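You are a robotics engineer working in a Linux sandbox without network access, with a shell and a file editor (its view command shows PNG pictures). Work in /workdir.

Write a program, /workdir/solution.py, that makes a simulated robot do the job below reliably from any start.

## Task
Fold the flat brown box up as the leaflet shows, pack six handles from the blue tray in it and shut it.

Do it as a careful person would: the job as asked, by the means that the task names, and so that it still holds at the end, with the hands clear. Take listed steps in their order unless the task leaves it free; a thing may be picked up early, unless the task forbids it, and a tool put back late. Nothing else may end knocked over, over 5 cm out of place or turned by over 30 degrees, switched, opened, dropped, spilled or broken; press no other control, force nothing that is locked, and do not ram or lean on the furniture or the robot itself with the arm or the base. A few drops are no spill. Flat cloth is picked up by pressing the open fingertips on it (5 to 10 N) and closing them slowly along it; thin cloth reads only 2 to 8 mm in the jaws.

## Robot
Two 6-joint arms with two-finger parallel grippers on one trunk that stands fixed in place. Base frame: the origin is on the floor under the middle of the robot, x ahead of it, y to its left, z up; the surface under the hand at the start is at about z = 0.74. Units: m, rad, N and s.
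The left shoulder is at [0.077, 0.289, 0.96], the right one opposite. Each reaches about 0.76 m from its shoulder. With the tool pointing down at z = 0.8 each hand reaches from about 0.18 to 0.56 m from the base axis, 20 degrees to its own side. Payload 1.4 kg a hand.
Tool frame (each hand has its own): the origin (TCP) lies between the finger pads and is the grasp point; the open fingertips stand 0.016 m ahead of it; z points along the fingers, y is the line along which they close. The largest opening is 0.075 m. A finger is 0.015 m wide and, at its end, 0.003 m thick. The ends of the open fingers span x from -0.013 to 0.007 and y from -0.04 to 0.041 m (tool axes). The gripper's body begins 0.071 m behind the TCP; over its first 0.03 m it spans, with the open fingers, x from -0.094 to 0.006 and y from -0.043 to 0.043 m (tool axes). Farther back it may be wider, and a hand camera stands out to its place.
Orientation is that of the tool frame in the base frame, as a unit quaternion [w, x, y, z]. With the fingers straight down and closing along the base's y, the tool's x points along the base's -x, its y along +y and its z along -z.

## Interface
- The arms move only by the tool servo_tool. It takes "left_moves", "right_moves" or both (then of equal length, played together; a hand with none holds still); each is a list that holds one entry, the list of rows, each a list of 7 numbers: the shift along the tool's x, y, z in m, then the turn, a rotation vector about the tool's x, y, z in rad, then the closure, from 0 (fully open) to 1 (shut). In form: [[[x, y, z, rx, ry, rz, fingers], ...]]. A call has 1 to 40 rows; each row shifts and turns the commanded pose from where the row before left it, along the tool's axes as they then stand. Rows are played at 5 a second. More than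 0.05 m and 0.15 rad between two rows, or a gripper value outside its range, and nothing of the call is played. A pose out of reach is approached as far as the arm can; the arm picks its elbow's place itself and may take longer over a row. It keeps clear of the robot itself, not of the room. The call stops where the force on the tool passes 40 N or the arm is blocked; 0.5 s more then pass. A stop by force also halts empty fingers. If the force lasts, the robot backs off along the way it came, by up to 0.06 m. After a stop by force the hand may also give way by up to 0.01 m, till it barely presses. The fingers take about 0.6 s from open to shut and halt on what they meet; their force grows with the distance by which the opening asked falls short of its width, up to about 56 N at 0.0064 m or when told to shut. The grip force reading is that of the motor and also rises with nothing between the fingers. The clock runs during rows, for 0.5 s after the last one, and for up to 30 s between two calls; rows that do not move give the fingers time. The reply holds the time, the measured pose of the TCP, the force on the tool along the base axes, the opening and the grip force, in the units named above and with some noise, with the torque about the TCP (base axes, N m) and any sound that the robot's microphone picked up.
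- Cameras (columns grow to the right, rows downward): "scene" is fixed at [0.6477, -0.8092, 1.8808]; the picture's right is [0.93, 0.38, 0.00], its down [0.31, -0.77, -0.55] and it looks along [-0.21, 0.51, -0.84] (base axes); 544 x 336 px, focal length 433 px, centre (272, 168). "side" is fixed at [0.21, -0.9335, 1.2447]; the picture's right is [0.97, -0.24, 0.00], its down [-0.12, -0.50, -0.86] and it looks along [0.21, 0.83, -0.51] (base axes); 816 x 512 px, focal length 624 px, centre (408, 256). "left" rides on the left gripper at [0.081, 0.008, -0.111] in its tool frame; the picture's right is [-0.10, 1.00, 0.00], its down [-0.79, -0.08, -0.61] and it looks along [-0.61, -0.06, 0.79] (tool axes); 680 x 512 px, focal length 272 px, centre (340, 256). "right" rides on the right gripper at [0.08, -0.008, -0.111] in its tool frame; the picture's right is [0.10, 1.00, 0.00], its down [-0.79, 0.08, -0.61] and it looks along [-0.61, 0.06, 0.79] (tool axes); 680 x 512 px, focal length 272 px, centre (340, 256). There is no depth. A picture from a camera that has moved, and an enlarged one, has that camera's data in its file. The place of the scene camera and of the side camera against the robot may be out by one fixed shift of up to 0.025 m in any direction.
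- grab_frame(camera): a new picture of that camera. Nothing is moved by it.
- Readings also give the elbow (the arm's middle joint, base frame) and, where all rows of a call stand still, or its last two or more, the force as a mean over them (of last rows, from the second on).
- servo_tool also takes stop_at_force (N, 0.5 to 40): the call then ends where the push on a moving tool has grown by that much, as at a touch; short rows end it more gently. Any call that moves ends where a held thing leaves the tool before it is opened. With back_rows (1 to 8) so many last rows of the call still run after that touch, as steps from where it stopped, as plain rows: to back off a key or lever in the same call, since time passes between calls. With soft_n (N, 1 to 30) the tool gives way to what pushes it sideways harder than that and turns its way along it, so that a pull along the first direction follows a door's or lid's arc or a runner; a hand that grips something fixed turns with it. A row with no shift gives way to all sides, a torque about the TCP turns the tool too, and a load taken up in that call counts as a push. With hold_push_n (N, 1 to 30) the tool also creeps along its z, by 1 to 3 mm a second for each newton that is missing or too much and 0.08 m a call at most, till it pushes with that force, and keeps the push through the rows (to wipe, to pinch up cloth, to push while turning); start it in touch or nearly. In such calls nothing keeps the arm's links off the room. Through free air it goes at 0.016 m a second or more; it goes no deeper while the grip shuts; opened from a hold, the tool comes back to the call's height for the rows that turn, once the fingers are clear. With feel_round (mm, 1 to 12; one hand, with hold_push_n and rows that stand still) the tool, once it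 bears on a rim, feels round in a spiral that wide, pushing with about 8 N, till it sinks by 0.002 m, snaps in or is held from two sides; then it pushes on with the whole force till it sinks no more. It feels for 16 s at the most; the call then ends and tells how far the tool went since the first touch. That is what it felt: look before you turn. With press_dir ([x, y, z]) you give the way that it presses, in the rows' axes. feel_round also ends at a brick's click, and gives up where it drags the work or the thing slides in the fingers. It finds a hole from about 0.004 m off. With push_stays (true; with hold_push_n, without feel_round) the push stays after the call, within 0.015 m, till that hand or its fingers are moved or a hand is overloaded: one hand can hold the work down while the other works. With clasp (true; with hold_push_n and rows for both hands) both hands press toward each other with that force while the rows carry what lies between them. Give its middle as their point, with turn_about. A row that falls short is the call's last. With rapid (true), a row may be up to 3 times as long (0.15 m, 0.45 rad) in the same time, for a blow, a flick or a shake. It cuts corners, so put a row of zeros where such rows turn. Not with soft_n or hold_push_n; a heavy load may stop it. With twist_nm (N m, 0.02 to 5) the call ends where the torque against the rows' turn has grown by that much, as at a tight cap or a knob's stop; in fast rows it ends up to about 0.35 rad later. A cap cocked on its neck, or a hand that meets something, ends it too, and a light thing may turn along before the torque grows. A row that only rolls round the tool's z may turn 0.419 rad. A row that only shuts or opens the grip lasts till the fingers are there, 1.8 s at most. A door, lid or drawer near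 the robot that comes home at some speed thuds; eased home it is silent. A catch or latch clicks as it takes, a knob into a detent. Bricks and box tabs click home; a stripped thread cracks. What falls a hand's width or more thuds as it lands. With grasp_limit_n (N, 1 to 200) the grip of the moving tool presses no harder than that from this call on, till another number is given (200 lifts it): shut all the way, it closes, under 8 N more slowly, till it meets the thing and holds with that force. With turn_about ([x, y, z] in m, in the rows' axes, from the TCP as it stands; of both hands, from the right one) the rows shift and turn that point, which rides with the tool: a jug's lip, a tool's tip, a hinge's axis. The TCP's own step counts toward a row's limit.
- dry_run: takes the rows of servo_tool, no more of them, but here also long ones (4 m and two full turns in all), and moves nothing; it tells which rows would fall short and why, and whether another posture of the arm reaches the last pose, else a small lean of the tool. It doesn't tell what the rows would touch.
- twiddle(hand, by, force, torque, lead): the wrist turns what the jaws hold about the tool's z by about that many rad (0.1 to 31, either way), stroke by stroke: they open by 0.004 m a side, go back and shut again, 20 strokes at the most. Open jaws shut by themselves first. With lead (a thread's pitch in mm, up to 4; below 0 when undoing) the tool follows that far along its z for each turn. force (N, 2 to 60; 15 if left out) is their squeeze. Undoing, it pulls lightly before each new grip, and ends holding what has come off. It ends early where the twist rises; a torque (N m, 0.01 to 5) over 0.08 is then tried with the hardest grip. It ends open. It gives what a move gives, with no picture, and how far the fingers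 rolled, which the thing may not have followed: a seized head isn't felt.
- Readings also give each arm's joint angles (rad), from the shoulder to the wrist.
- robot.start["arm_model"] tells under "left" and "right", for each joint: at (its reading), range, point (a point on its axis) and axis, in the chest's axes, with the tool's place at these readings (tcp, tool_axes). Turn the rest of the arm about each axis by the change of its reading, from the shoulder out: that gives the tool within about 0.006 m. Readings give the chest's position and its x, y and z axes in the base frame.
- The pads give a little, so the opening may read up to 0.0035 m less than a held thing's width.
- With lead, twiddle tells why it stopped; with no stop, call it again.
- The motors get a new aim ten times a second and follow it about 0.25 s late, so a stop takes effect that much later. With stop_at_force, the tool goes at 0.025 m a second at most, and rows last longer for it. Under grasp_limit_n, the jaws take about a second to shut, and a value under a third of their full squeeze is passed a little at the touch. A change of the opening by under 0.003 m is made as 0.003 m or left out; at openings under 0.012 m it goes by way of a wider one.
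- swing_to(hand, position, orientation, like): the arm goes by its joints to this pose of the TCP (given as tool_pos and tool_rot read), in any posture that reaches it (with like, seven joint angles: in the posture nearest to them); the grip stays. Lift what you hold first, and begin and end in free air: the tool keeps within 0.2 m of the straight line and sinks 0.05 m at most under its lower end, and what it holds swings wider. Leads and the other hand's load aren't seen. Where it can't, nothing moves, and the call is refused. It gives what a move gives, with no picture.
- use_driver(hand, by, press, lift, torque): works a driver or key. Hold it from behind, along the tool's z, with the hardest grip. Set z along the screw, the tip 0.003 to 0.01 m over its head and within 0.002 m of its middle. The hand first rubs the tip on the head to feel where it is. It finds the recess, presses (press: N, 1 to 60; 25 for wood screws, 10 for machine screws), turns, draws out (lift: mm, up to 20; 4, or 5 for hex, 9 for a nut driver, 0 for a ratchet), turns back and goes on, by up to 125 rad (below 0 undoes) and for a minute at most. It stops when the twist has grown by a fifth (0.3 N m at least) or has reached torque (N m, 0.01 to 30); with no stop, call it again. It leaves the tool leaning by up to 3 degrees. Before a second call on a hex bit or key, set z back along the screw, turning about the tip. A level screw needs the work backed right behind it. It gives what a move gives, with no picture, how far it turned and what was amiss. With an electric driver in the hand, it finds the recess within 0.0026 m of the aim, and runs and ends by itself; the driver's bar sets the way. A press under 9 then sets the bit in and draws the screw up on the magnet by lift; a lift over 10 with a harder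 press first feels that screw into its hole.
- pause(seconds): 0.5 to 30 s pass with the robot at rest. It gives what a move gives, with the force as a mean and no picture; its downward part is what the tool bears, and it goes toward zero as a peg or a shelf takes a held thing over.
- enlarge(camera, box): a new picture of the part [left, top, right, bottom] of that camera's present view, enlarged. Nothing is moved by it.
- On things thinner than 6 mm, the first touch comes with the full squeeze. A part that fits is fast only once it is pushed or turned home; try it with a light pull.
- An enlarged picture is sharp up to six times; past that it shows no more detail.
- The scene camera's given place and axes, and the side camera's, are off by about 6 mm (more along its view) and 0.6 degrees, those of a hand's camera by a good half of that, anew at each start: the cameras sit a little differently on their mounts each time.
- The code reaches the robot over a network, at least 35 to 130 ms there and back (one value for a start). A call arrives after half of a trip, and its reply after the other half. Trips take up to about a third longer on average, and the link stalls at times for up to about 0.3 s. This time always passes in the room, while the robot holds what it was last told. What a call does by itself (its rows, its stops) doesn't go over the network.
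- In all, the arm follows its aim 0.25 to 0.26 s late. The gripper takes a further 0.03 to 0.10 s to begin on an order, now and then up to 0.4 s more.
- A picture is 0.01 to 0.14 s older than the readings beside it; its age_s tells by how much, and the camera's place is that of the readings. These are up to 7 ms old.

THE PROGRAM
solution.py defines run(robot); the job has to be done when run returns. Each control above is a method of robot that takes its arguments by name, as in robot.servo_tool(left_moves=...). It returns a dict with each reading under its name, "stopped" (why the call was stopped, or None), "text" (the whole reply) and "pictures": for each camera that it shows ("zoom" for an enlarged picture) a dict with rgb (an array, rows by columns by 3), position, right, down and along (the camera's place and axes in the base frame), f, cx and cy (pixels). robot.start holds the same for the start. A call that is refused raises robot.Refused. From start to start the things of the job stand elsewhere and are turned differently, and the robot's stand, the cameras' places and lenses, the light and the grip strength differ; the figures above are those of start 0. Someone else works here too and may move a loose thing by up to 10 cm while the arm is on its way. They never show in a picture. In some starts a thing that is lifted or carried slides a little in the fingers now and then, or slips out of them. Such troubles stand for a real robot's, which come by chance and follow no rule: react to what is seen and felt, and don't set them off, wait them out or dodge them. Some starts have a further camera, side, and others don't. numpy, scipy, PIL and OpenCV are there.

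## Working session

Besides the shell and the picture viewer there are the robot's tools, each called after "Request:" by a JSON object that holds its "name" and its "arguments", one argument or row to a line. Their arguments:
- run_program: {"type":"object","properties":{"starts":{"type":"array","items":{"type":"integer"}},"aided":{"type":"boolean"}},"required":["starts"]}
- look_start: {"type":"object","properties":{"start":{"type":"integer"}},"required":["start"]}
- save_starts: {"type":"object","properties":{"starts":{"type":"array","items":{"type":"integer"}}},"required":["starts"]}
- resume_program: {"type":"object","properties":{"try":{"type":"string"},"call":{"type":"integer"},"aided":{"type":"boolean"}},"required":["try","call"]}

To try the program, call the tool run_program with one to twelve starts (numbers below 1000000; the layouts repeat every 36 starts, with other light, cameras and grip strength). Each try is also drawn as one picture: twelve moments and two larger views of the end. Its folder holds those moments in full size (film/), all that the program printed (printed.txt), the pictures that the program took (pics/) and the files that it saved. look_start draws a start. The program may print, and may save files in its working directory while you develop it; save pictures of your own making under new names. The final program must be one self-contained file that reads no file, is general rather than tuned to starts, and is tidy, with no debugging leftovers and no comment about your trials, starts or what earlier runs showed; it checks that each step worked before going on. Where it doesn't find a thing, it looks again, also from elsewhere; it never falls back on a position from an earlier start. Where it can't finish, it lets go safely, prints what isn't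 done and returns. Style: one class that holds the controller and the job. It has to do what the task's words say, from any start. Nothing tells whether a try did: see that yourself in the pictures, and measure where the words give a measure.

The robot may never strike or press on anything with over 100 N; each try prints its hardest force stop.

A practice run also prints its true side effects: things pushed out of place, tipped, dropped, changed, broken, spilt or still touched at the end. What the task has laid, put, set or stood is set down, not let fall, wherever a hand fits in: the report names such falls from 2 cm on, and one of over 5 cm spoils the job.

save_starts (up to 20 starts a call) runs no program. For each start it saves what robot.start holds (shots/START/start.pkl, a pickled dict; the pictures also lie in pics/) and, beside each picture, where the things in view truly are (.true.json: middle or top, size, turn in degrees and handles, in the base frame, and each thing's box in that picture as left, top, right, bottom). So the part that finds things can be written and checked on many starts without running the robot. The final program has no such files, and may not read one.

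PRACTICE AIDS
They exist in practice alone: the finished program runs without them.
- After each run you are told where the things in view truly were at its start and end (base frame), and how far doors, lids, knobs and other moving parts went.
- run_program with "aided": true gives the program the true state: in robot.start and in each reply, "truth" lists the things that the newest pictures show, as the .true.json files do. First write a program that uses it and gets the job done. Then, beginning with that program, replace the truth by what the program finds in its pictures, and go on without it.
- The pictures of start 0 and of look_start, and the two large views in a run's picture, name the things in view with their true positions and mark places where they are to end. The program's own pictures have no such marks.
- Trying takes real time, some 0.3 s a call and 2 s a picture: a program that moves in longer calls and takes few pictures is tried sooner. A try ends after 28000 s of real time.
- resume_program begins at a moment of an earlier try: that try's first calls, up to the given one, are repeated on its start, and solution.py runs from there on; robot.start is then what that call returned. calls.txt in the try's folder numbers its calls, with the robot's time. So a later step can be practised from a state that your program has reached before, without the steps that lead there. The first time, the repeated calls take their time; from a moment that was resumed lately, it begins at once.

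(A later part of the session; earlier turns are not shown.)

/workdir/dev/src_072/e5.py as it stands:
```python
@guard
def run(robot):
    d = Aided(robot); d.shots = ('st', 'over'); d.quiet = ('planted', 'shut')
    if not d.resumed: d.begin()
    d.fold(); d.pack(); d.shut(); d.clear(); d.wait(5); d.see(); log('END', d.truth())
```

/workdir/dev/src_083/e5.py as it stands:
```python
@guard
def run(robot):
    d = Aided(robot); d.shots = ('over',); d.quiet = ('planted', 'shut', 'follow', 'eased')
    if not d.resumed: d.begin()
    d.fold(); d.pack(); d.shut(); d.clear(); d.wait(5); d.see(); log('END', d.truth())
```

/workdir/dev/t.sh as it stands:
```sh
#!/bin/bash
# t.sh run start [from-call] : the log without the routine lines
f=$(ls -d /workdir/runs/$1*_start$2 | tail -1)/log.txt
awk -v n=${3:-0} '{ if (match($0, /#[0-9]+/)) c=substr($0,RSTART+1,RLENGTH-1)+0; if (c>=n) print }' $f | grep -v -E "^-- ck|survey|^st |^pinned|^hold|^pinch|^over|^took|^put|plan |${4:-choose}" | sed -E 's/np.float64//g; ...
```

```bash
cd /workdir; sed -n 371,740p src/d_job.py
```

```text
                break
        self.let_go('left', 70)
        for x in (-5, -7, -3):
            if not self.clicks:
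                rim = self.fingers_at('front', stance, x, 53, -15)[0]
                self.go('left', self.aim('left', raised(rim, 22)), width=0, rest=2)
                self.settle('left', raised(rim, 12))
                self.press_on('left', rim, [0, 0, -18])
                self.note('rim', 'left', self.clicks)
                self.go('left', self.aim('left', self.tip('left')))
                self.lift_off('left', 30)
        self.go('left', self.aim('left', raised(upright, 62)), width=30, rest=1)
        self.doubt(4, 2)
        self.angles.update(front=90, rim=80, inner=100)
        self.look('left', ['front', 'rim', 'inner'])
        self.note('off', 'left')

    # ------------------------------------------------------------ the lid

    def push_lid(self, stance, back, lid, short, roll, force, slant=0):
        """One step with the shut fingers behind the lid, short of the flap's end; a slanted push also draws it outward."""
        place, way = self.fingers_at('back', stance, *behind((48.2, 181.7), (back, lid), short, roll), roll), rad(back + lid - slant)
        self.follow('right', *place, force * A([0, np.sin(way), np.cos(way)]))

    def lid_reaches(self):
        return [self.reach('right', 'back', (0,), (0, -12, 12), ((258, 8, -42), (190, 65, -52), (75, 110, -62), (-60, 140, -55)), checked=1, force=(0, 2, 0)),
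                self.hold_reach('left', ('front',), (0,), (0, -12, 12, -24, 24), force=(0, -2, -18))]

    def raise_lid(self):
        """The left hand tips the box, so that the right one gets under the lid and can fold it up with the back wall."""
        pushing, holding = self.lid_reaches()
        self.arrange(LID_STATION, swept=[(0, -343), (0, 95)])
        stance, wall = self.choose_both(pushing, holding)
        at = lambda x, z, roll=-42: self.fingers_at('back', stance, x, z, roll)
        self.approach('right', raised(at(258, 8)[0], 50), 0)
        self.look('right')
        self.hold(holding, wall)
        self.settle('right', at(258, 8)[0])
        self.go('left', self.aim('left', raised(turn_about(mm(0, 78, 0), [-rad(7), 0, 0]) @ self.grasp['left'], 1)), rest=1)
        self.go('right', *[self.aim('right', at(x, 7)[0]) for x in (243, 228, 212)])
        self.press_on('left', self.grasp['left'], [0, -2, -18])
        self.note('st', 'right')
        for step in SLIDE_UNDER:
            self.push_lid(stance, *step)
        self.note('st', 'right')
        for back in (27, 39, 51, 63, 74, 84, 86):
            self.push_lid(stance, back, 50, 154, back / 5 - 66, 3, 22)
        self.wait(3)
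        self.go('right', *[self.aim('right', at(x, z, -52)[0]) for x, z in ((5, 66), (30, 58), (60, 48), (110, 60), (170, 90), (215, 120))], rest=1)
        self.let_go('left')
        self.angles.update(back=42, lid=20)
        self.inspect(LID)
        self.note('off', 'left')

    def open_lid(self):
        """Pushes a lid that leans over the box back again, while the left hand holds the box by its rim."""
        back, lid = self.angles['back'], self.angles['lid']
        keys = [(*behind((48.2, 142.3, 12), (back * share, lid * share, self.angles['flap']), 0, -100), 0) for share in (1, 0.85, 0.7, 0.55, 0.4, 0.25)]
        keys = [(keys[0][0] - 25, keys[0][1] + 45, 0), (keys[0][0] - 25, keys[0][1], 0)] + keys
        stance, side = self.choose_both(self.reach('right', 'back', (0,), (0, -12, 12, -24, 24, -36, 36), keys, checked=1), self.shut_reaches()[1])
        self.approach('left', raised(self.on_rim(side, 10, 53), 45), 0)
        self.look('left')
        self.pin_rim(side)
        self.approach('right', self.fingers_at('back', stance, *keys[0])[0], 0)
        self.settle('right', self.fingers_at('back', stance, *keys[1])[0])
        for key in keys[2:]:
            self.follow('right', *self.fingers_at('back', stance, *key), A([0, -1, -0.5]), 2)
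        self.wait(3)
        self.go('right', *[self.aim('right', self.fingers_at('back', stance, x - 10, z, roll)[0]) for x, z, roll in keys[:3:-1]])
        self.lift_off('right', 50)
        self.unpin()
        self.angles.update(back=back * 0.6, lid=lid * 0.6)
        self.inspect(LID)
        self.note('off', 'left')

    def astride(self, stance, lid):
        """One fingertip backs the upright back wall, and the other one holds the lid at an angle."""
        x, z = behind((48.2, np.interp(lid, (30, 66), (62, 56))), (90, lid), 0, -100)
        return self.fingers_at('back', stance, x + 1, z + 1, -deg(np.arctan2(z - 38.5, 0.4 - x)), np.hypot(z - 38.5, 0.4 - x))

    def lower_lid(self, stance, lid, ahead, down):
        """One step with the lid, which is pressed down while the back wall is pushed ahead."""
        tip, at, width = self.astride(stance, lid)
        self.follow('right', tip, at, width, A([0, ahead, -down]), 2.5, A([*at[:2], 0.04]))

    def yielded(self, stance, lid):
        """How far the fingertip behind the back wall is ahead of its place."""
        tip, at, _ = self.astride(stance, lid)
        return move(self.tip('right') @ inv(tip), 2 * tip[:3, 3] - at)[1] - (2 * tip[:3, 3] - at)[1]

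    def lid_angle(self):
        return self.angles['back'] + self.angles['lid']

    def on_flap(self, stance, lid, flap, length, off=0, shift=0):
        """The shut fingertips on the flap's outside, this far from its crease."""
        x, z = behind((48.2, 142.3, length), (90, lid, flap), 0, -100) + off * A([np.sin(rad(90 + lid + flap)), -np.cos(rad(90 + lid + flap))])
        return self.fingers_at('front', stance, -153 - x + 1.5 + shift * 1000, max(z, 55), -55)

    def on_rim(self, side, x, z, roll=-48):
        return self.fingers_at('front', side, x, z, roll)[0]

    def pin_rim(self, side):
        self.holder = 'left'
        self.settle('left', self.on_rim(side, -4, 62))
        self.press_on('left', self.on_rim(side, -4, 53), [0, -3.5, -14])
        self.note('pinned', 'left')

    def under_lid(self):
        """The fingertips' way down behind the leaning lid, to its lower end."""
        angles = self.angles['back'], self.angles['lid']
        return [(behind((48.2, 142.3), angles, 0, -100)[0] + 28, 115, -60),
                *[(*behind((48.2, length), angles, 0, -100) + [20, 0], -60) for length in (70, 35)], (60, 34, -60)]

    def shut_reaches(self):
        keys = (*self.under_lid(), (47, 34, -60), (1, 38, -42), (-37, 98, -58, 72), (-69, 54, -13, 72))
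        return [self.reach('right', 'back', (0,), (0, -12, 12), keys, checked=1, force=(0, 6, -4), loaded=slice(4, None)),
                self.reach('left', 'front', (0,), (0, -12, 12, -22, 22), ((-5, 53, -48), (25, 135, -55), (-20, 100, -55), (-13, 58, -55)),
                           card=self.card(NAMES), force=(0, -6, -3))]

    def shut_lid(self):
        """The right hand folds the lid down, while the left one holds the box and then tucks the flap in."""
        self.repeat('the lid is not open', 3, lambda: self.lid_angle() < 85, LID, self.open_lid)
        self.crease_flap()
        self.arrange(LID_STATION)
        stance, side = self.choose_both(*self.shut_reaches())
        self.park('right')
        self.approach('left', raised(self.on_rim(side, -4, 53), 45), 0)
        self.look('left')
        self.pin_rim(side)
        way = [self.fingers_at('back', stance, *key)[0] for key in self.under_lid()]
        self.approach('right', way[0], 0)
        self.go('right', *[self.aim('right', tip) for tip in way[1:]], rest=1)
        for x, z, roll, inward, up in STAND_UP:
            self.follow('right', *self.fingers_at('back', stance, x, z, roll), A([0, inward, up]))
        self.note('st', 'right')
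        self.extra['right'] = np.zeros(3)
        for step in LOWERING:
            self.lower_lid(stance, *step)
        self.extra['right'][:2] = 0
        self.lower_lid(stance, *LOWERING[-1])
        self.note('st', 'right')
        self.lift_off('left', 16)
        self.note('st', 'left')
        self.go('left', *[self.aim('left', self.on_rim(side, *key)) for key in ((35, 68), (45, 120, -55))], rest=1)
        self.doubt(6, 1.5)
        self.angles.update(back=88, lid=62)
        self.look('left', ['lid'])
        self.note('st', 'right', round(self.angles['back']), round(self.angles['lid']), round(self.yielded(stance, 66) * 1000))
        if self.lid_angle() < 135 or self.yielded(stance, 66) < -0.022:
            raise Lost('the lid does not stay down')
        self.note('save')
        self.tuck_flap(stance, side)

    def tuck_flap(self, stance, side):
        """The left hand bends the flap in, which also pushes the box back against the right hand, and both lower the lid."""
        start, rest, slid = self.lid_angle() - 90, self.angles['flap'], -self.yielded(stance, 66)
        self.state[-3:-1] -= self.B[:2, 1] * slid
        ahead = slid - 0.048 * np.cos(rad(self.angles['back']))
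        self.settle('left', self.on_flap(side, start, rest, 25, 16, ahead)[0])
        self.note('st', 'left')
        shift = 0
        for lid, flap in [(66, flap) for flap in (*np.arange(rest + 2, 100, 13), 106)] + [(lid, 128 - lid / 3) for lid in (66, 69, 72.5, 76, 79, 80)]:
            left = np.interp(flap - rest, (2, 41), (1, 0))
            tip, at, _ = self.on_flap(side, lid + (start - 66) * left, flap, 25, 0, shift + (ahead - shift) * left)
            force = min(0.15 * (flap - rest), 6.5) * unit(mm(0, -76.5, 49.6) - at) - 0.8 * UP
            self.follow('left', tip, at, 0, force, 3)
            self.lower_lid(stance, lid + 3 * (flap > 100), 0.8 - 0.9 * force[1] * (1 - left), 2 + (flap > 100))
            shift = self.yielded(stance, lid + 3 * (flap > 100))
            self.note('st', 'left', round(lid), round(flap), round(shift * 1000))
        self.note('save')
        self.lower_lid(stance, 80, 4.5, 3.5)
        self.go('left', self.aim('left', self.tip('left') @ pose(mm(0, 0, -4))), rest=1)
        self.lower_lid(stance, 82, 2, 4.5)
        self.go('left', *[self.aim('left', self.on_rim(side, x, z, -55)) for x, z in ((10, 66), (30, 100))], rest=1)
        self.note('st', 'right')
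        for step in ((86, 2, 5), (89, 2, 5.5), (90, 2, 5.5)):
            self.lower_lid(stance, *step)
            self.note('st', 'right')
        self.note('save')
        self.go('right', self.aim('right', self.tip('right')), self.aim('right', pose(mm(0, -6, 8)) @ self.tip('right')))
        self.note('st', 'right')
        self.lift_off('right', 140)
        self.angles.update(back=88, lid=92, flap=87)
        self.inspect(LID)
        self.note('off', 'right')

    # ------------------------------------------------------------ the handles

    def over_handle(self, centre, heading, pitch):
        """The tip pose (box frame) that holds a handle at this place and heading (base frame)."""
        R = rot(UP * heading) @ rot([0, -rad(pitch), 0]) @ axes(-UP, [-1, 0, 0])
        return inv(self.B) @ pose(centre, R) @ pose([0, 0, 0.004])

    def pick_reach(self, hand, handle):
        ways = [(handle[3] + np.pi * k, turn, pitch) for k in (-1, 0, 1) for turn in (0, -12, 12) for pitch in (0, 12, 24, 35, 43)]
        tip = lambda way: self.over_handle(handle[:3], way[0] + rad(way[1]), way[2])
        across = 4 * max(0, 0.25 - abs(handle[1] - PARK[HANDS[hand == 'left']][1, 3]))
        return Reach(hand, ways, lambda way: [tip(way), raised(tip(way), 55)], lambda way: way[2] / 400 + abs(way[1]) / 300 + across, self.card())

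    def put_reach(self, hand, slot, pitches):
        tip = lambda pitch: self.over_handle(move(self.B, mm(*slot, 17.5)), self.state[-1], pitch)
        return Reach(hand, pitches, lambda pitch: [tip(pitch), raised(tip(pitch), 60)], lambda pitch: abs(pitch - pitches[0]) / 200, self.card())

    def in_box(self, handle):
        return (abs(move(inv(self.B), handle[:3])[:2]) < [0.088, 0.078]).all()

    def plan_handle(self, handle, slot):
        """The hand that suits a handle and its place best, how it takes the handle and its pitch when laying it down."""
        plans = []
        for hand in HANDS:
            reach = self.pick_reach(hand, handle)
            for pitch in (0, 12, 24, 35, 43):
                take = self.rate(reach._replace(options=[way for way in reach.options if way[2] == pitch]), 0)[0]
                put = self.rate(self.put_reach(hand, slot, [p for p in (pitch, pitch - 12, pitch + 12) if p == pitch or -1 < p < 37]), 0)[0]
                plans.append((take.worth + put.worth, hand, take.option, put.option))
        self.note('plan', None, np.round(handle, 3), slot, max(plans))
        return max(plans)[1:]

    def set_down(self, hand, tip):
        self.settle(hand, raised(tip, 34))
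        self.go(hand, *[self.aim(hand, raised(tip, z)) for z in (24, 15, 8, 4, 0, -3)], rest=1)
        self.note('put', hand)

    def pack_handle(self, handle, slot):
        """Takes a handle and lays it down at its place in the box, or back where it was if the box has moved."""
        hand, way, pitch = self.plan_handle(handle, slot)
        self.chosen = [(hand, way)]
        self.park(HANDS[hand == 'left'])
        grasp = lambda: self.over_handle(handle[:3], way[0] + rad(way[1]), way[2])
        self.approach(hand, raised(grasp(), 55) @ pose(mm(0, 0, -15)), 60)
        view = self.picture(hand)
        near = min(find_handles(view, *self.cameras([view])), key=lambda found: norm(found[:2] - handle[:2]), default=None)
        if near is None or norm(near[:2] - handle[:2]) > 0.025:
            return self.loose.clear()
        turn = (near[3] - handle[3] + np.pi / 2) % np.pi - np.pi / 2
        if abs(turn) > 0.6:
            return self.loose.insert(0, near)
        handle, way = near, (way[0] + turn, *way[1:])
        self.grip(hand, 38 if self.in_box(handle) else 56)
        self.settle(hand, raised(grasp(), 26))
        self.settle(hand, grasp())
        self.grip(hand, 0, grasp_limit_n=25)
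        self.note('took', hand)
        holding, lay = lambda: 21 < self.gap(hand) < 34, self.put_reach(hand, slot, [pitch]).poses
        try:
            if holding():
                self.lift_off(hand, 30)
                self.approach(hand, lay(pitch)[1], 0, TABLE + 0.085)
                self.look(hand)
        except Lost:
            if holding():
                self.approach(hand, raised(grasp(), 55), 0, TABLE + 0.085)
                self.set_down(hand, grasp())
            raise
        else:
            if holding():
                self.set_down(hand, lay(pitch)[0])
            else:
                self.loose.clear()
        finally:
            self.grip(hand, max(34, self.gap(hand) + 7), rest=1)
            self.lift_off(hand, 60)

    def count_handles(self):
        """Looks into the box: which places in it are empty, and which handles lie askew in it."""
        def misplaced(handle, slot):
            turn = (handle[3] - self.state[-1] + np.pi / 2) % np.pi - np.pi / 2
            return max(*abs(move(inv(self.B), handle[:3])[:2] - mm(*slot)) / [0.015, 0.008], abs(turn) / 0.4)

        view = self.view_from('right', (30, 0, 150), 0, 0)
        self.doubt(2, 1)
        self.accept([view], self.interpret([view], self.state[-3:], (), CLOSE))
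        inside = [handle for handle in find_handles(view, *self.cameras([view])) if self.in_box(handle)]
        self.note('inside', None, *[np.round([*move(inv(self.B), h[:3])[:2] * 1000, deg(h[3] - self.state[-1])]) for h in inside])
        leeway = 1.8 if len(inside) >= 6 else 1
        self.empty = [slot for slot in SLOTS if all(misplaced(handle, slot) > leeway for handle in inside)]
        self.askew = [handle for handle in inside if all(misplaced(handle, slot) > leeway for slot in SLOTS)]

    def search_handles(self):
        """The handles outside the box, those in the tray first, from the first view that shows any."""
        for hand, x, y, pitch in (('left', 0.42, 0.14, 15), ('left', 0.31, 0.14, 0), ('left', 0.44, 0.3, 20), ('right', 0.42, -0.25, 15),
                                  ('right', 0.3, -0.2, 0), ('left', 0.44, -0.02, 25)):
            self.park(HANDS[hand == 'left'])
            view, C = self.overlook(hand, x, y, pitch)
            around = lambda handle: pixels(view, C, handle[:3] + mm(*itertools.product((-30, 0, 30), (-30, 0, 30), (-15,))))
            found = [handle for handle in find_handles(view, C) if not self.in_box(handle) and handle[0] < 0.75 and abs(handle[1]) < 0.6]
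            if found:
                return sorted(found, key=lambda handle: handle[0] + (sample(view['blue'], around(handle), 0).sum() < 2))
        raise Unfinished('no further handle is found')

    def pack_next(self):
        self.count_handles()
        if self.empty:
            self.arrange(LID_STATION)
            self.loose = self.loose or ([] if self.askew else self.search_handles())
            self.pack_handle(self.askew[0] if self.askew else self.loose.pop(0), self.empty[0])

    # ------------------------------------------------------------ the job

    def repeat(self, failure, tries, done, hinges, step, *arguments):
        """Does a step until it shows as done; where the box is not as expected, lets go and looks for it first."""
        while not done():
            tries -= 1
            if tries < 0:
                raise Unfinished(failure)
            try:
                step(*arguments)
            except Lost as trouble:
                self.note('lost', None, trouble)
                self.shunned.update(self.chosen)
                self.clear()
                self.inspect(hinges)
            self.note('save')
        self.shunned.clear()

    def clear(self):
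        """Lets go of the box, with the hand that holds it last, and takes both hands away."""
        for leave in (lambda hand: self.tip(hand)[2, 3] < 0.11 and self.let_go(hand, 80), self.park):
            for hand in sorted(HANDS, key=lambda hand: hand == self.holder) * 2:
                try:
                    leave(hand)
                except Lost:
                    self.note('lost', None, 'while clearing')

    def begin(self):
        self.inspect(())
        for hand, views in CALIBRATION.items():
            self.repeat('the blank is not seen well enough', 3, lambda: hand in self.calibrated, (), self.calibrate, hand, *views)
        self.survey()

    def fold(self):
        up = lambda name, angle: lambda: self.angles[name] > angle
        for name in ('near side', 'far side'):
            self.repeat('the %s does not stay up' % name, 9, up(name, 77), [name], self.fold_side, name)
        for name in EARS:
            self.repeat('the %s does not stay in' % name, 5, up(name, 84), PANELS[name]['chain'], self.fold_ear, name)
        self.repeat('the front wall is not raised', 4, up('front', 28), FRONT[:3], self.raise_front)
        self.repeat('the front wall is not locked', 5, lambda: self.angles['front'] > 80 and self.clicks, FRONT[:3], self.roll_front)
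        self.repeat('the back wall is not raised', 4, up('back', 25), LID, self.raise_lid)
        for name in ('far wing', 'near wing'):
            self.repeat('the %s does not stay in' % name, 6, up(name, 85), PANELS[name]['chain'], self.fold_wing, name)
        self.crease_flap()

    def crease_flap(self):
        self.repeat('the flap is not creased', 4, lambda: self.angles['flap'] > 42, LID, self.fold_flap)

    def pack(self):
        self.repeat('not all six handles are in the box', 18, lambda: not self.empty, (), self.pack_next)

    def shut(self):
        self.repeat('the lid is not shut', 5, lambda: self.lid_angle() > 172, LID, self.shut_lid)

    def work(self):
        try:
            for stage in (self.begin, self.fold, self.pack, self.shut):
                stage()
            print('The box is folded, holds the six handles and is shut.')
        except (Unfinished, Lost, self.robot.Refused) as failure:
            print('The job is not done: %s.' % failure)
        finally:
            self.clear()
```

```bash
cd /workdir; cat src/x_dev.py src/e5.py; W=170 bash dev/t.sh 089 2 0 "follow"
```

```text
import os, pickle, builtins, time, traceback
np.set_printoptions(precision=4, suppress=True, linewidth=200)
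_log = open('log.txt', 'w')
def log(*a): builtins.print(*a, file=_log, flush=True)
TN = {'front wall':'front','wall top':'rim','inner wall':'inner','back wall':'back','lid':'lid','lid flap':'flap','left side':'far side','right side':'near side','left front ear':'far front ear','right front ear':'near front ear','left back ear':'far back ear','right back ear':'near back ear','left lid wing':'far wing','right lid wing':'near wing'}
NT = {v: k for k, v in TN.items()}
short = lambda k: ''.join(w[0] for w in k.split()) if ' ' in k else k
class Spy:
    def __init__(s, robot): s.r = robot; s.start = robot.start; s.Refused = robot.Refused; s.things = {}; s.handles = []; s.fresh = set(); s.n = 0; s.take(robot.start)
    def take(s, r):
        for t in r.get('truth') or []: s.things[t['name'].replace('flat brown box', 'B').strip()] = t
        fresh = {t['name'].replace('flat brown box', 'B').strip() for t in r.get('truth') or []}
        if 'B lid' in fresh and 'B back wall' not in fresh and 'B' in s.things and s.things['B']['tilt'] < 2:
            p = move(inv(place_pose(s.place())), s.things['B lid']['pivot'])
            s.things['B back wall'] = dict(now=round(float(deg(np.arctan2(p[2] - 0.0012, -p[1] - 0.0765))), 1))
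        if fresh: s.fresh = fresh
        if r.get('truth'): s.handles = [t for t in r['truth'] if t['name'] == 'handle']
        odd = [l for l in r.get('text','').split('\n') if not l.startswith(('left_','right_','clock','chest')) and 'joints allow' not in l and 'stops so far' not in l and l.strip()]
        if odd and 'left_tool_pos' in r and s.n: log('   NOTE', s.n, ' | '.join(odd)[:170])
        return r
    def __getattr__(s, name):
        def call(**kw):
            r = getattr(s.r, name)(**kw); s.n += 1
            return s.take(r)
        return call
    def angles(s): return {n: s.things.get('B '+k, {}).get('now', 0.) for k, n in TN.items()}
    def place(s): b = s.things['B']; return A([b['centre'][0], b['centre'][1], rad(b['yaw'] % 360 - 180)])
def ck_time(p):
    n = re.search(r'ck_(\d+)', p).group(1)
    return [float(l.split()[1]) for l in open(os.path.dirname(p) + '/calls.txt') if l.split()[0] == n][0]
class Dev(BoxPacker):
    shots = (); quiet = (); cam = 'scene'; size = 0.35; dump = True
    def __init__(s, robot):
        spy = Spy(robot); resumed = spy.start.get('clock', 1) > 0
        if 'left_tool_pos' not in spy.start: spy.start = spy.pause(seconds=0.5)
        super().__init__(spy); s.cams = {}; s.shown = {}; s.resumed = resumed; s.t0 = time.time()
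        if resumed:
            path = min(open('/workdir/dev/resume.txt').read().split(), key=lambda p: abs(ck_time(p) - spy.start['clock'])); d = pickle.load(open(path, 'rb')); spy.things = d.pop('things') | spy.things; spy.n += d.pop('n')
            for k, v in d.items(): setattr(s, k, v)
            if 'wood' not in d:
                import glob; s.calibrated = set(HANDS)
                for p in sorted(glob.glob(os.path.dirname(path) + '/look_*.pkl'))[:5]:
                    e = pickle.load(open(p, 'rb')); s.wood.setdefault(e['hand'], wood_colour(colours(dict(rgb=cv2.imdecode(e['png'], 1)))))
    KEEP = 'wood calibrated empty askew loose clicks holder command width trim local angles mount state cover grasp extra free table_edge'.split()
    def save(s):
        pickle.dump({k: getattr(s, k) for k in s.KEEP if hasattr(s, k)} | dict(things=s.robot.things, n=s.robot.n), open('ck_%d.pkl' % s.robot.n, 'wb'))
        log('-- ck', s.robot.n, 'real %.0f' % (time.time() - s.t0))
    def see(s, P=(0, 0, 20), size=None, cam=None):
        size, cam = size or s.size, cam or s.cam
        if cam not in s.cams: s.cams[cam] = s.robot.start.get('pictures', {}).get(cam) or s.robot.grab_frame(camera=cam)['pictures'][cam]
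        c = s.cams[cam]; P = move(s.B, A(P) / 1000); u, v = pixels(c, camera_pose(c), P); w = size * c['f'] / ((P - c['position']) @ c['along']) / 2
        H, W = c['rgb'].shape[:2]; hh = w * H / W; u = np.clip(u, w, W - w); v = np.clip(v, hh, H - hh)
        s.robot.enlarge(camera=cam, box=[int(b) for b in (u - w, v - hh, u + w, v + hh)])
    def note(s, tag, hand=None, *words):
        if tag == 'save': return s.save()
        if tag == 'seen': return s.seen(*words)
        if tag == 'survey': cv2.imwrite("map_%d.png" % s.robot.n, np.uint8(np.clip(128 + s.free[::-1, ::-1] * 3000, 0, 255) * (s.free[::-1, ::-1] > 0)))
        if tag in s.quiet: return
        if tag == 'choose' or hand not in HANDS: return log('  ', tag, hand or '', *words)
        if tag in s.shots: s.see(s.tip(hand)[:3, 3] * 1000)
        T = s.tip(hand); w = s.gap(hand); e = T[:3, 1] * w / 2; p = T[:3, 3] * 1000; r = lambda v: ' '.join('%.0f' % a for a in v)
        F = s.B[:3, :3].T @ A(s.reading[hand + '_wrist_force'])
        log('%-7s' % tag, hand[0], '#%d' % s.robot.n, *words, '[%s|%s]' % (r(p - e), r(p + e)) if w > 1 else '[%s]' % r(p), 'F', r(F), 'gap %.1f g %.0f' % (w, s.reading[hand + '_grasp_force']) if w > 1 else '',
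            s.truth() if tag in s.shots or tag == 'off' else '')
    def truth(s):
        if 'B' not in s.robot.things: return ''
        p = s.robot.place(); now = s.robot.angles(); old, s.shown = s.shown, {k: v if abs(v - s.shown.get(k, 0)) > 1.5 else s.shown.get(k, 0) for k, v in now.items()}
        return 'box %.0f %.0f %.0f t%.0f ' % (p[0] * 1000, p[1] * 1000, deg(p[2]), s.robot.things['B']['tilt']) + ' '.join('%s=%.0f' % (short(k), v) for k, v in now.items() if abs(v - old.get(k, 0)) > 1.5)
    def seen(s, views, hinges, f):
        T = s.robot.angles() if 'B' in s.robot.things else None; a = f['angles']; moved = (f['state'][-3:] - s.state[-3:]) * [1000, 1000, 57.3]
        if s.dump: pickle.dump(dict(kind='seen', views=[dict({k: v[k] for k in 'position right down along f cx cy hand tool'.split()}, png=cv2.imencode('.png', v['rgb'])[1], gap=v['gap']) for v in views], hinges=hinges,
                    mount=s.mount, wood=s.wood, state=s.state, cover=s.cover, angles=s.angles, things=s.robot.things, fresh=s.robot.fresh, handles=s.robot.handles, result={k: f[k] for k in 'state angles share good'.split()}), open('see_%04d.pkl' % s.robot.n, 'wb'))
        e = (f['state'][-3:] - s.robot.place()) * [1000, 1000, 57.3] if T else np.zeros(3); old, s.err = getattr(s, 'err', e), e
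        wrong = ['%s %.0f(%.0f)' % (short(k), a[k], T[k]) for k in HINGES if T and 'B ' + NT[k] in s.robot.fresh and abs(a[k] - T[k]) > 7 and k not in ('rim', 'inner')]
        if wrong or f['share'] < 0.6 or f['good'] < 45 or norm(moved[:2]) > 12 or norm((e - old)[:2]) > 5 or abs(e[2]) > 2.5 or len(views) > 1:
            log('   seen #%d' % s.robot.n, views[-1]['hand'][0], 'sh %.2f good %.0f' % (f['share'], f['good']), 'moved %.0f %.0f %.0f' % tuple(moved), 'err %.0f %.0f %.1f' % tuple(e), *wrong, '|', *['%s %.0f' % (short(k), a[k]) for k in hinges])
    def picture(s, hand): return dict(super().picture(hand), gap=s.gap(hand) / 1000)
def guard(f):
    def run(robot):
        try: f(robot)
        except Unfinished as e: log('UNFINISHED', e)
        except Exception: log(traceback.format_exc())
    return run
@guard
def run(robot):
    d = Dev(robot); d.quiet = ('planted', 'shut', 'follow', 'eased')
    try:
        if not d.resumed: d.begin(); d.save()
        d.fold(); d.pack(); d.shut()
    finally:
        d.clear(); d.wait(3); d.see(); log('END', d.truth())
   seen #3 r sh 0.98 good 129 moved 72 6 -12 err 3 1 1.2 |
   choose right (25, 1, 0) room 0.22 free 47
   seen #32 r sh 0.88 good 75 moved -2 2 0 err -2 7 0.8 ns 1(15) | ns 1
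off     r #32 nipped box 498 -176 -12 t0 ns=15
   choose right (25, 1, 0) room 0.23 free 47
   seen #34 r sh 0.90 good 79 moved 0 -0 -0 err -2 6 0.8 ns 1(15) |
   seen #41 r sh 0.85 good 73 moved -1 0 0 err -2 6 0.9 ns -0(17) | ns -0
off     r #41 nipped box 497 -176 -12 t0 ns=17
   choose right (25, 1, 0) room 0.23 free 47
   seen #43 r sh 0.92 good 79 moved 0 -0 -0 err -2 6 0.9 ns -0(17) |
   seen #50 r sh 0.85 good 72 moved -1 0 0 err -3 7 1.9 ns -1(18) | ns -1
off     r #50 nipped box 497 -176 -13 t0 
   choose right (25, 1, 0) room 0.23 free 47
   seen #52 r sh 0.90 good 77 moved 1 -0 -0 err -2 6 1.8 ns -1(18) |
   seen #59 r sh 0.86 good 72 moved -1 0 0 err -2 7 0.9 ns -2(18) | ns -2
off     r #59 nipped box 496 -176 -12 t0 
   choose right (25, 1, 0) room 0.24 free 47
   seen #61 r sh 0.87 good 76 moved 0 -0 -0 err -2 6 0.9 ns -2(18) |
   seen #68 r sh 0.84 good 72 moved -2 0 -0 err -3 6 1.7 ns -2(20) | ns -2
off     r #68 nipped box 495 -176 -13 t0 ns=20
   choose right (25, 1, 0) room 0.24 free 47
   seen #70 r sh 0.88 good 78 moved 0 -0 -0 err -3 6 1.7 ns -2(20) |
   seen #77 r sh 0.86 good 73 moved -1 0 0 err -3 6 1.7 ns -3(20) | ns -3
off     r #77 nipped box 494 -176 -13 t0 
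   choose right (25, 1, 0) room 0.25 free 47
   seen #79 r sh 0.87 good 76 moved -0 -0 -0 err -3 6 1.7 ns -3(20) |
   seen #87 r sh 0.84 good 72 moved -1 0 -0 err -2 6 1.7 ns -3(21) | ns -3
off     r #87 nipped box 492 -176 -13 t0 
   choose right (25, 1, 0) room 0.25 free 47
   seen #89 r sh 0.87 good 76 moved 0 -0 -0 err -2 6 1.6 ns -3(21) |
   seen #97 r sh 0.86 good 72 moved -1 0 0 err -2 6 1.7 ns -4(22) | ns -4
off     r #97 nipped box 491 -176 -13 t0 ns=22
   choose right (25, 1, 0) room 0.26 free 47
   seen #99 r sh 0.87 good 77 moved 0 -0 -0 err -2 6 1.7 ns -4(22) |
   seen #107 r sh 0.83 good 71 moved -1 0 -0 err -3 6 1.6 ns -3(22) | ns -3
off     r #107 nipped box 491 -176 -13 t0 
END box 491 -176 -13 t0 
UNFINISHED the near side does not stay up
```

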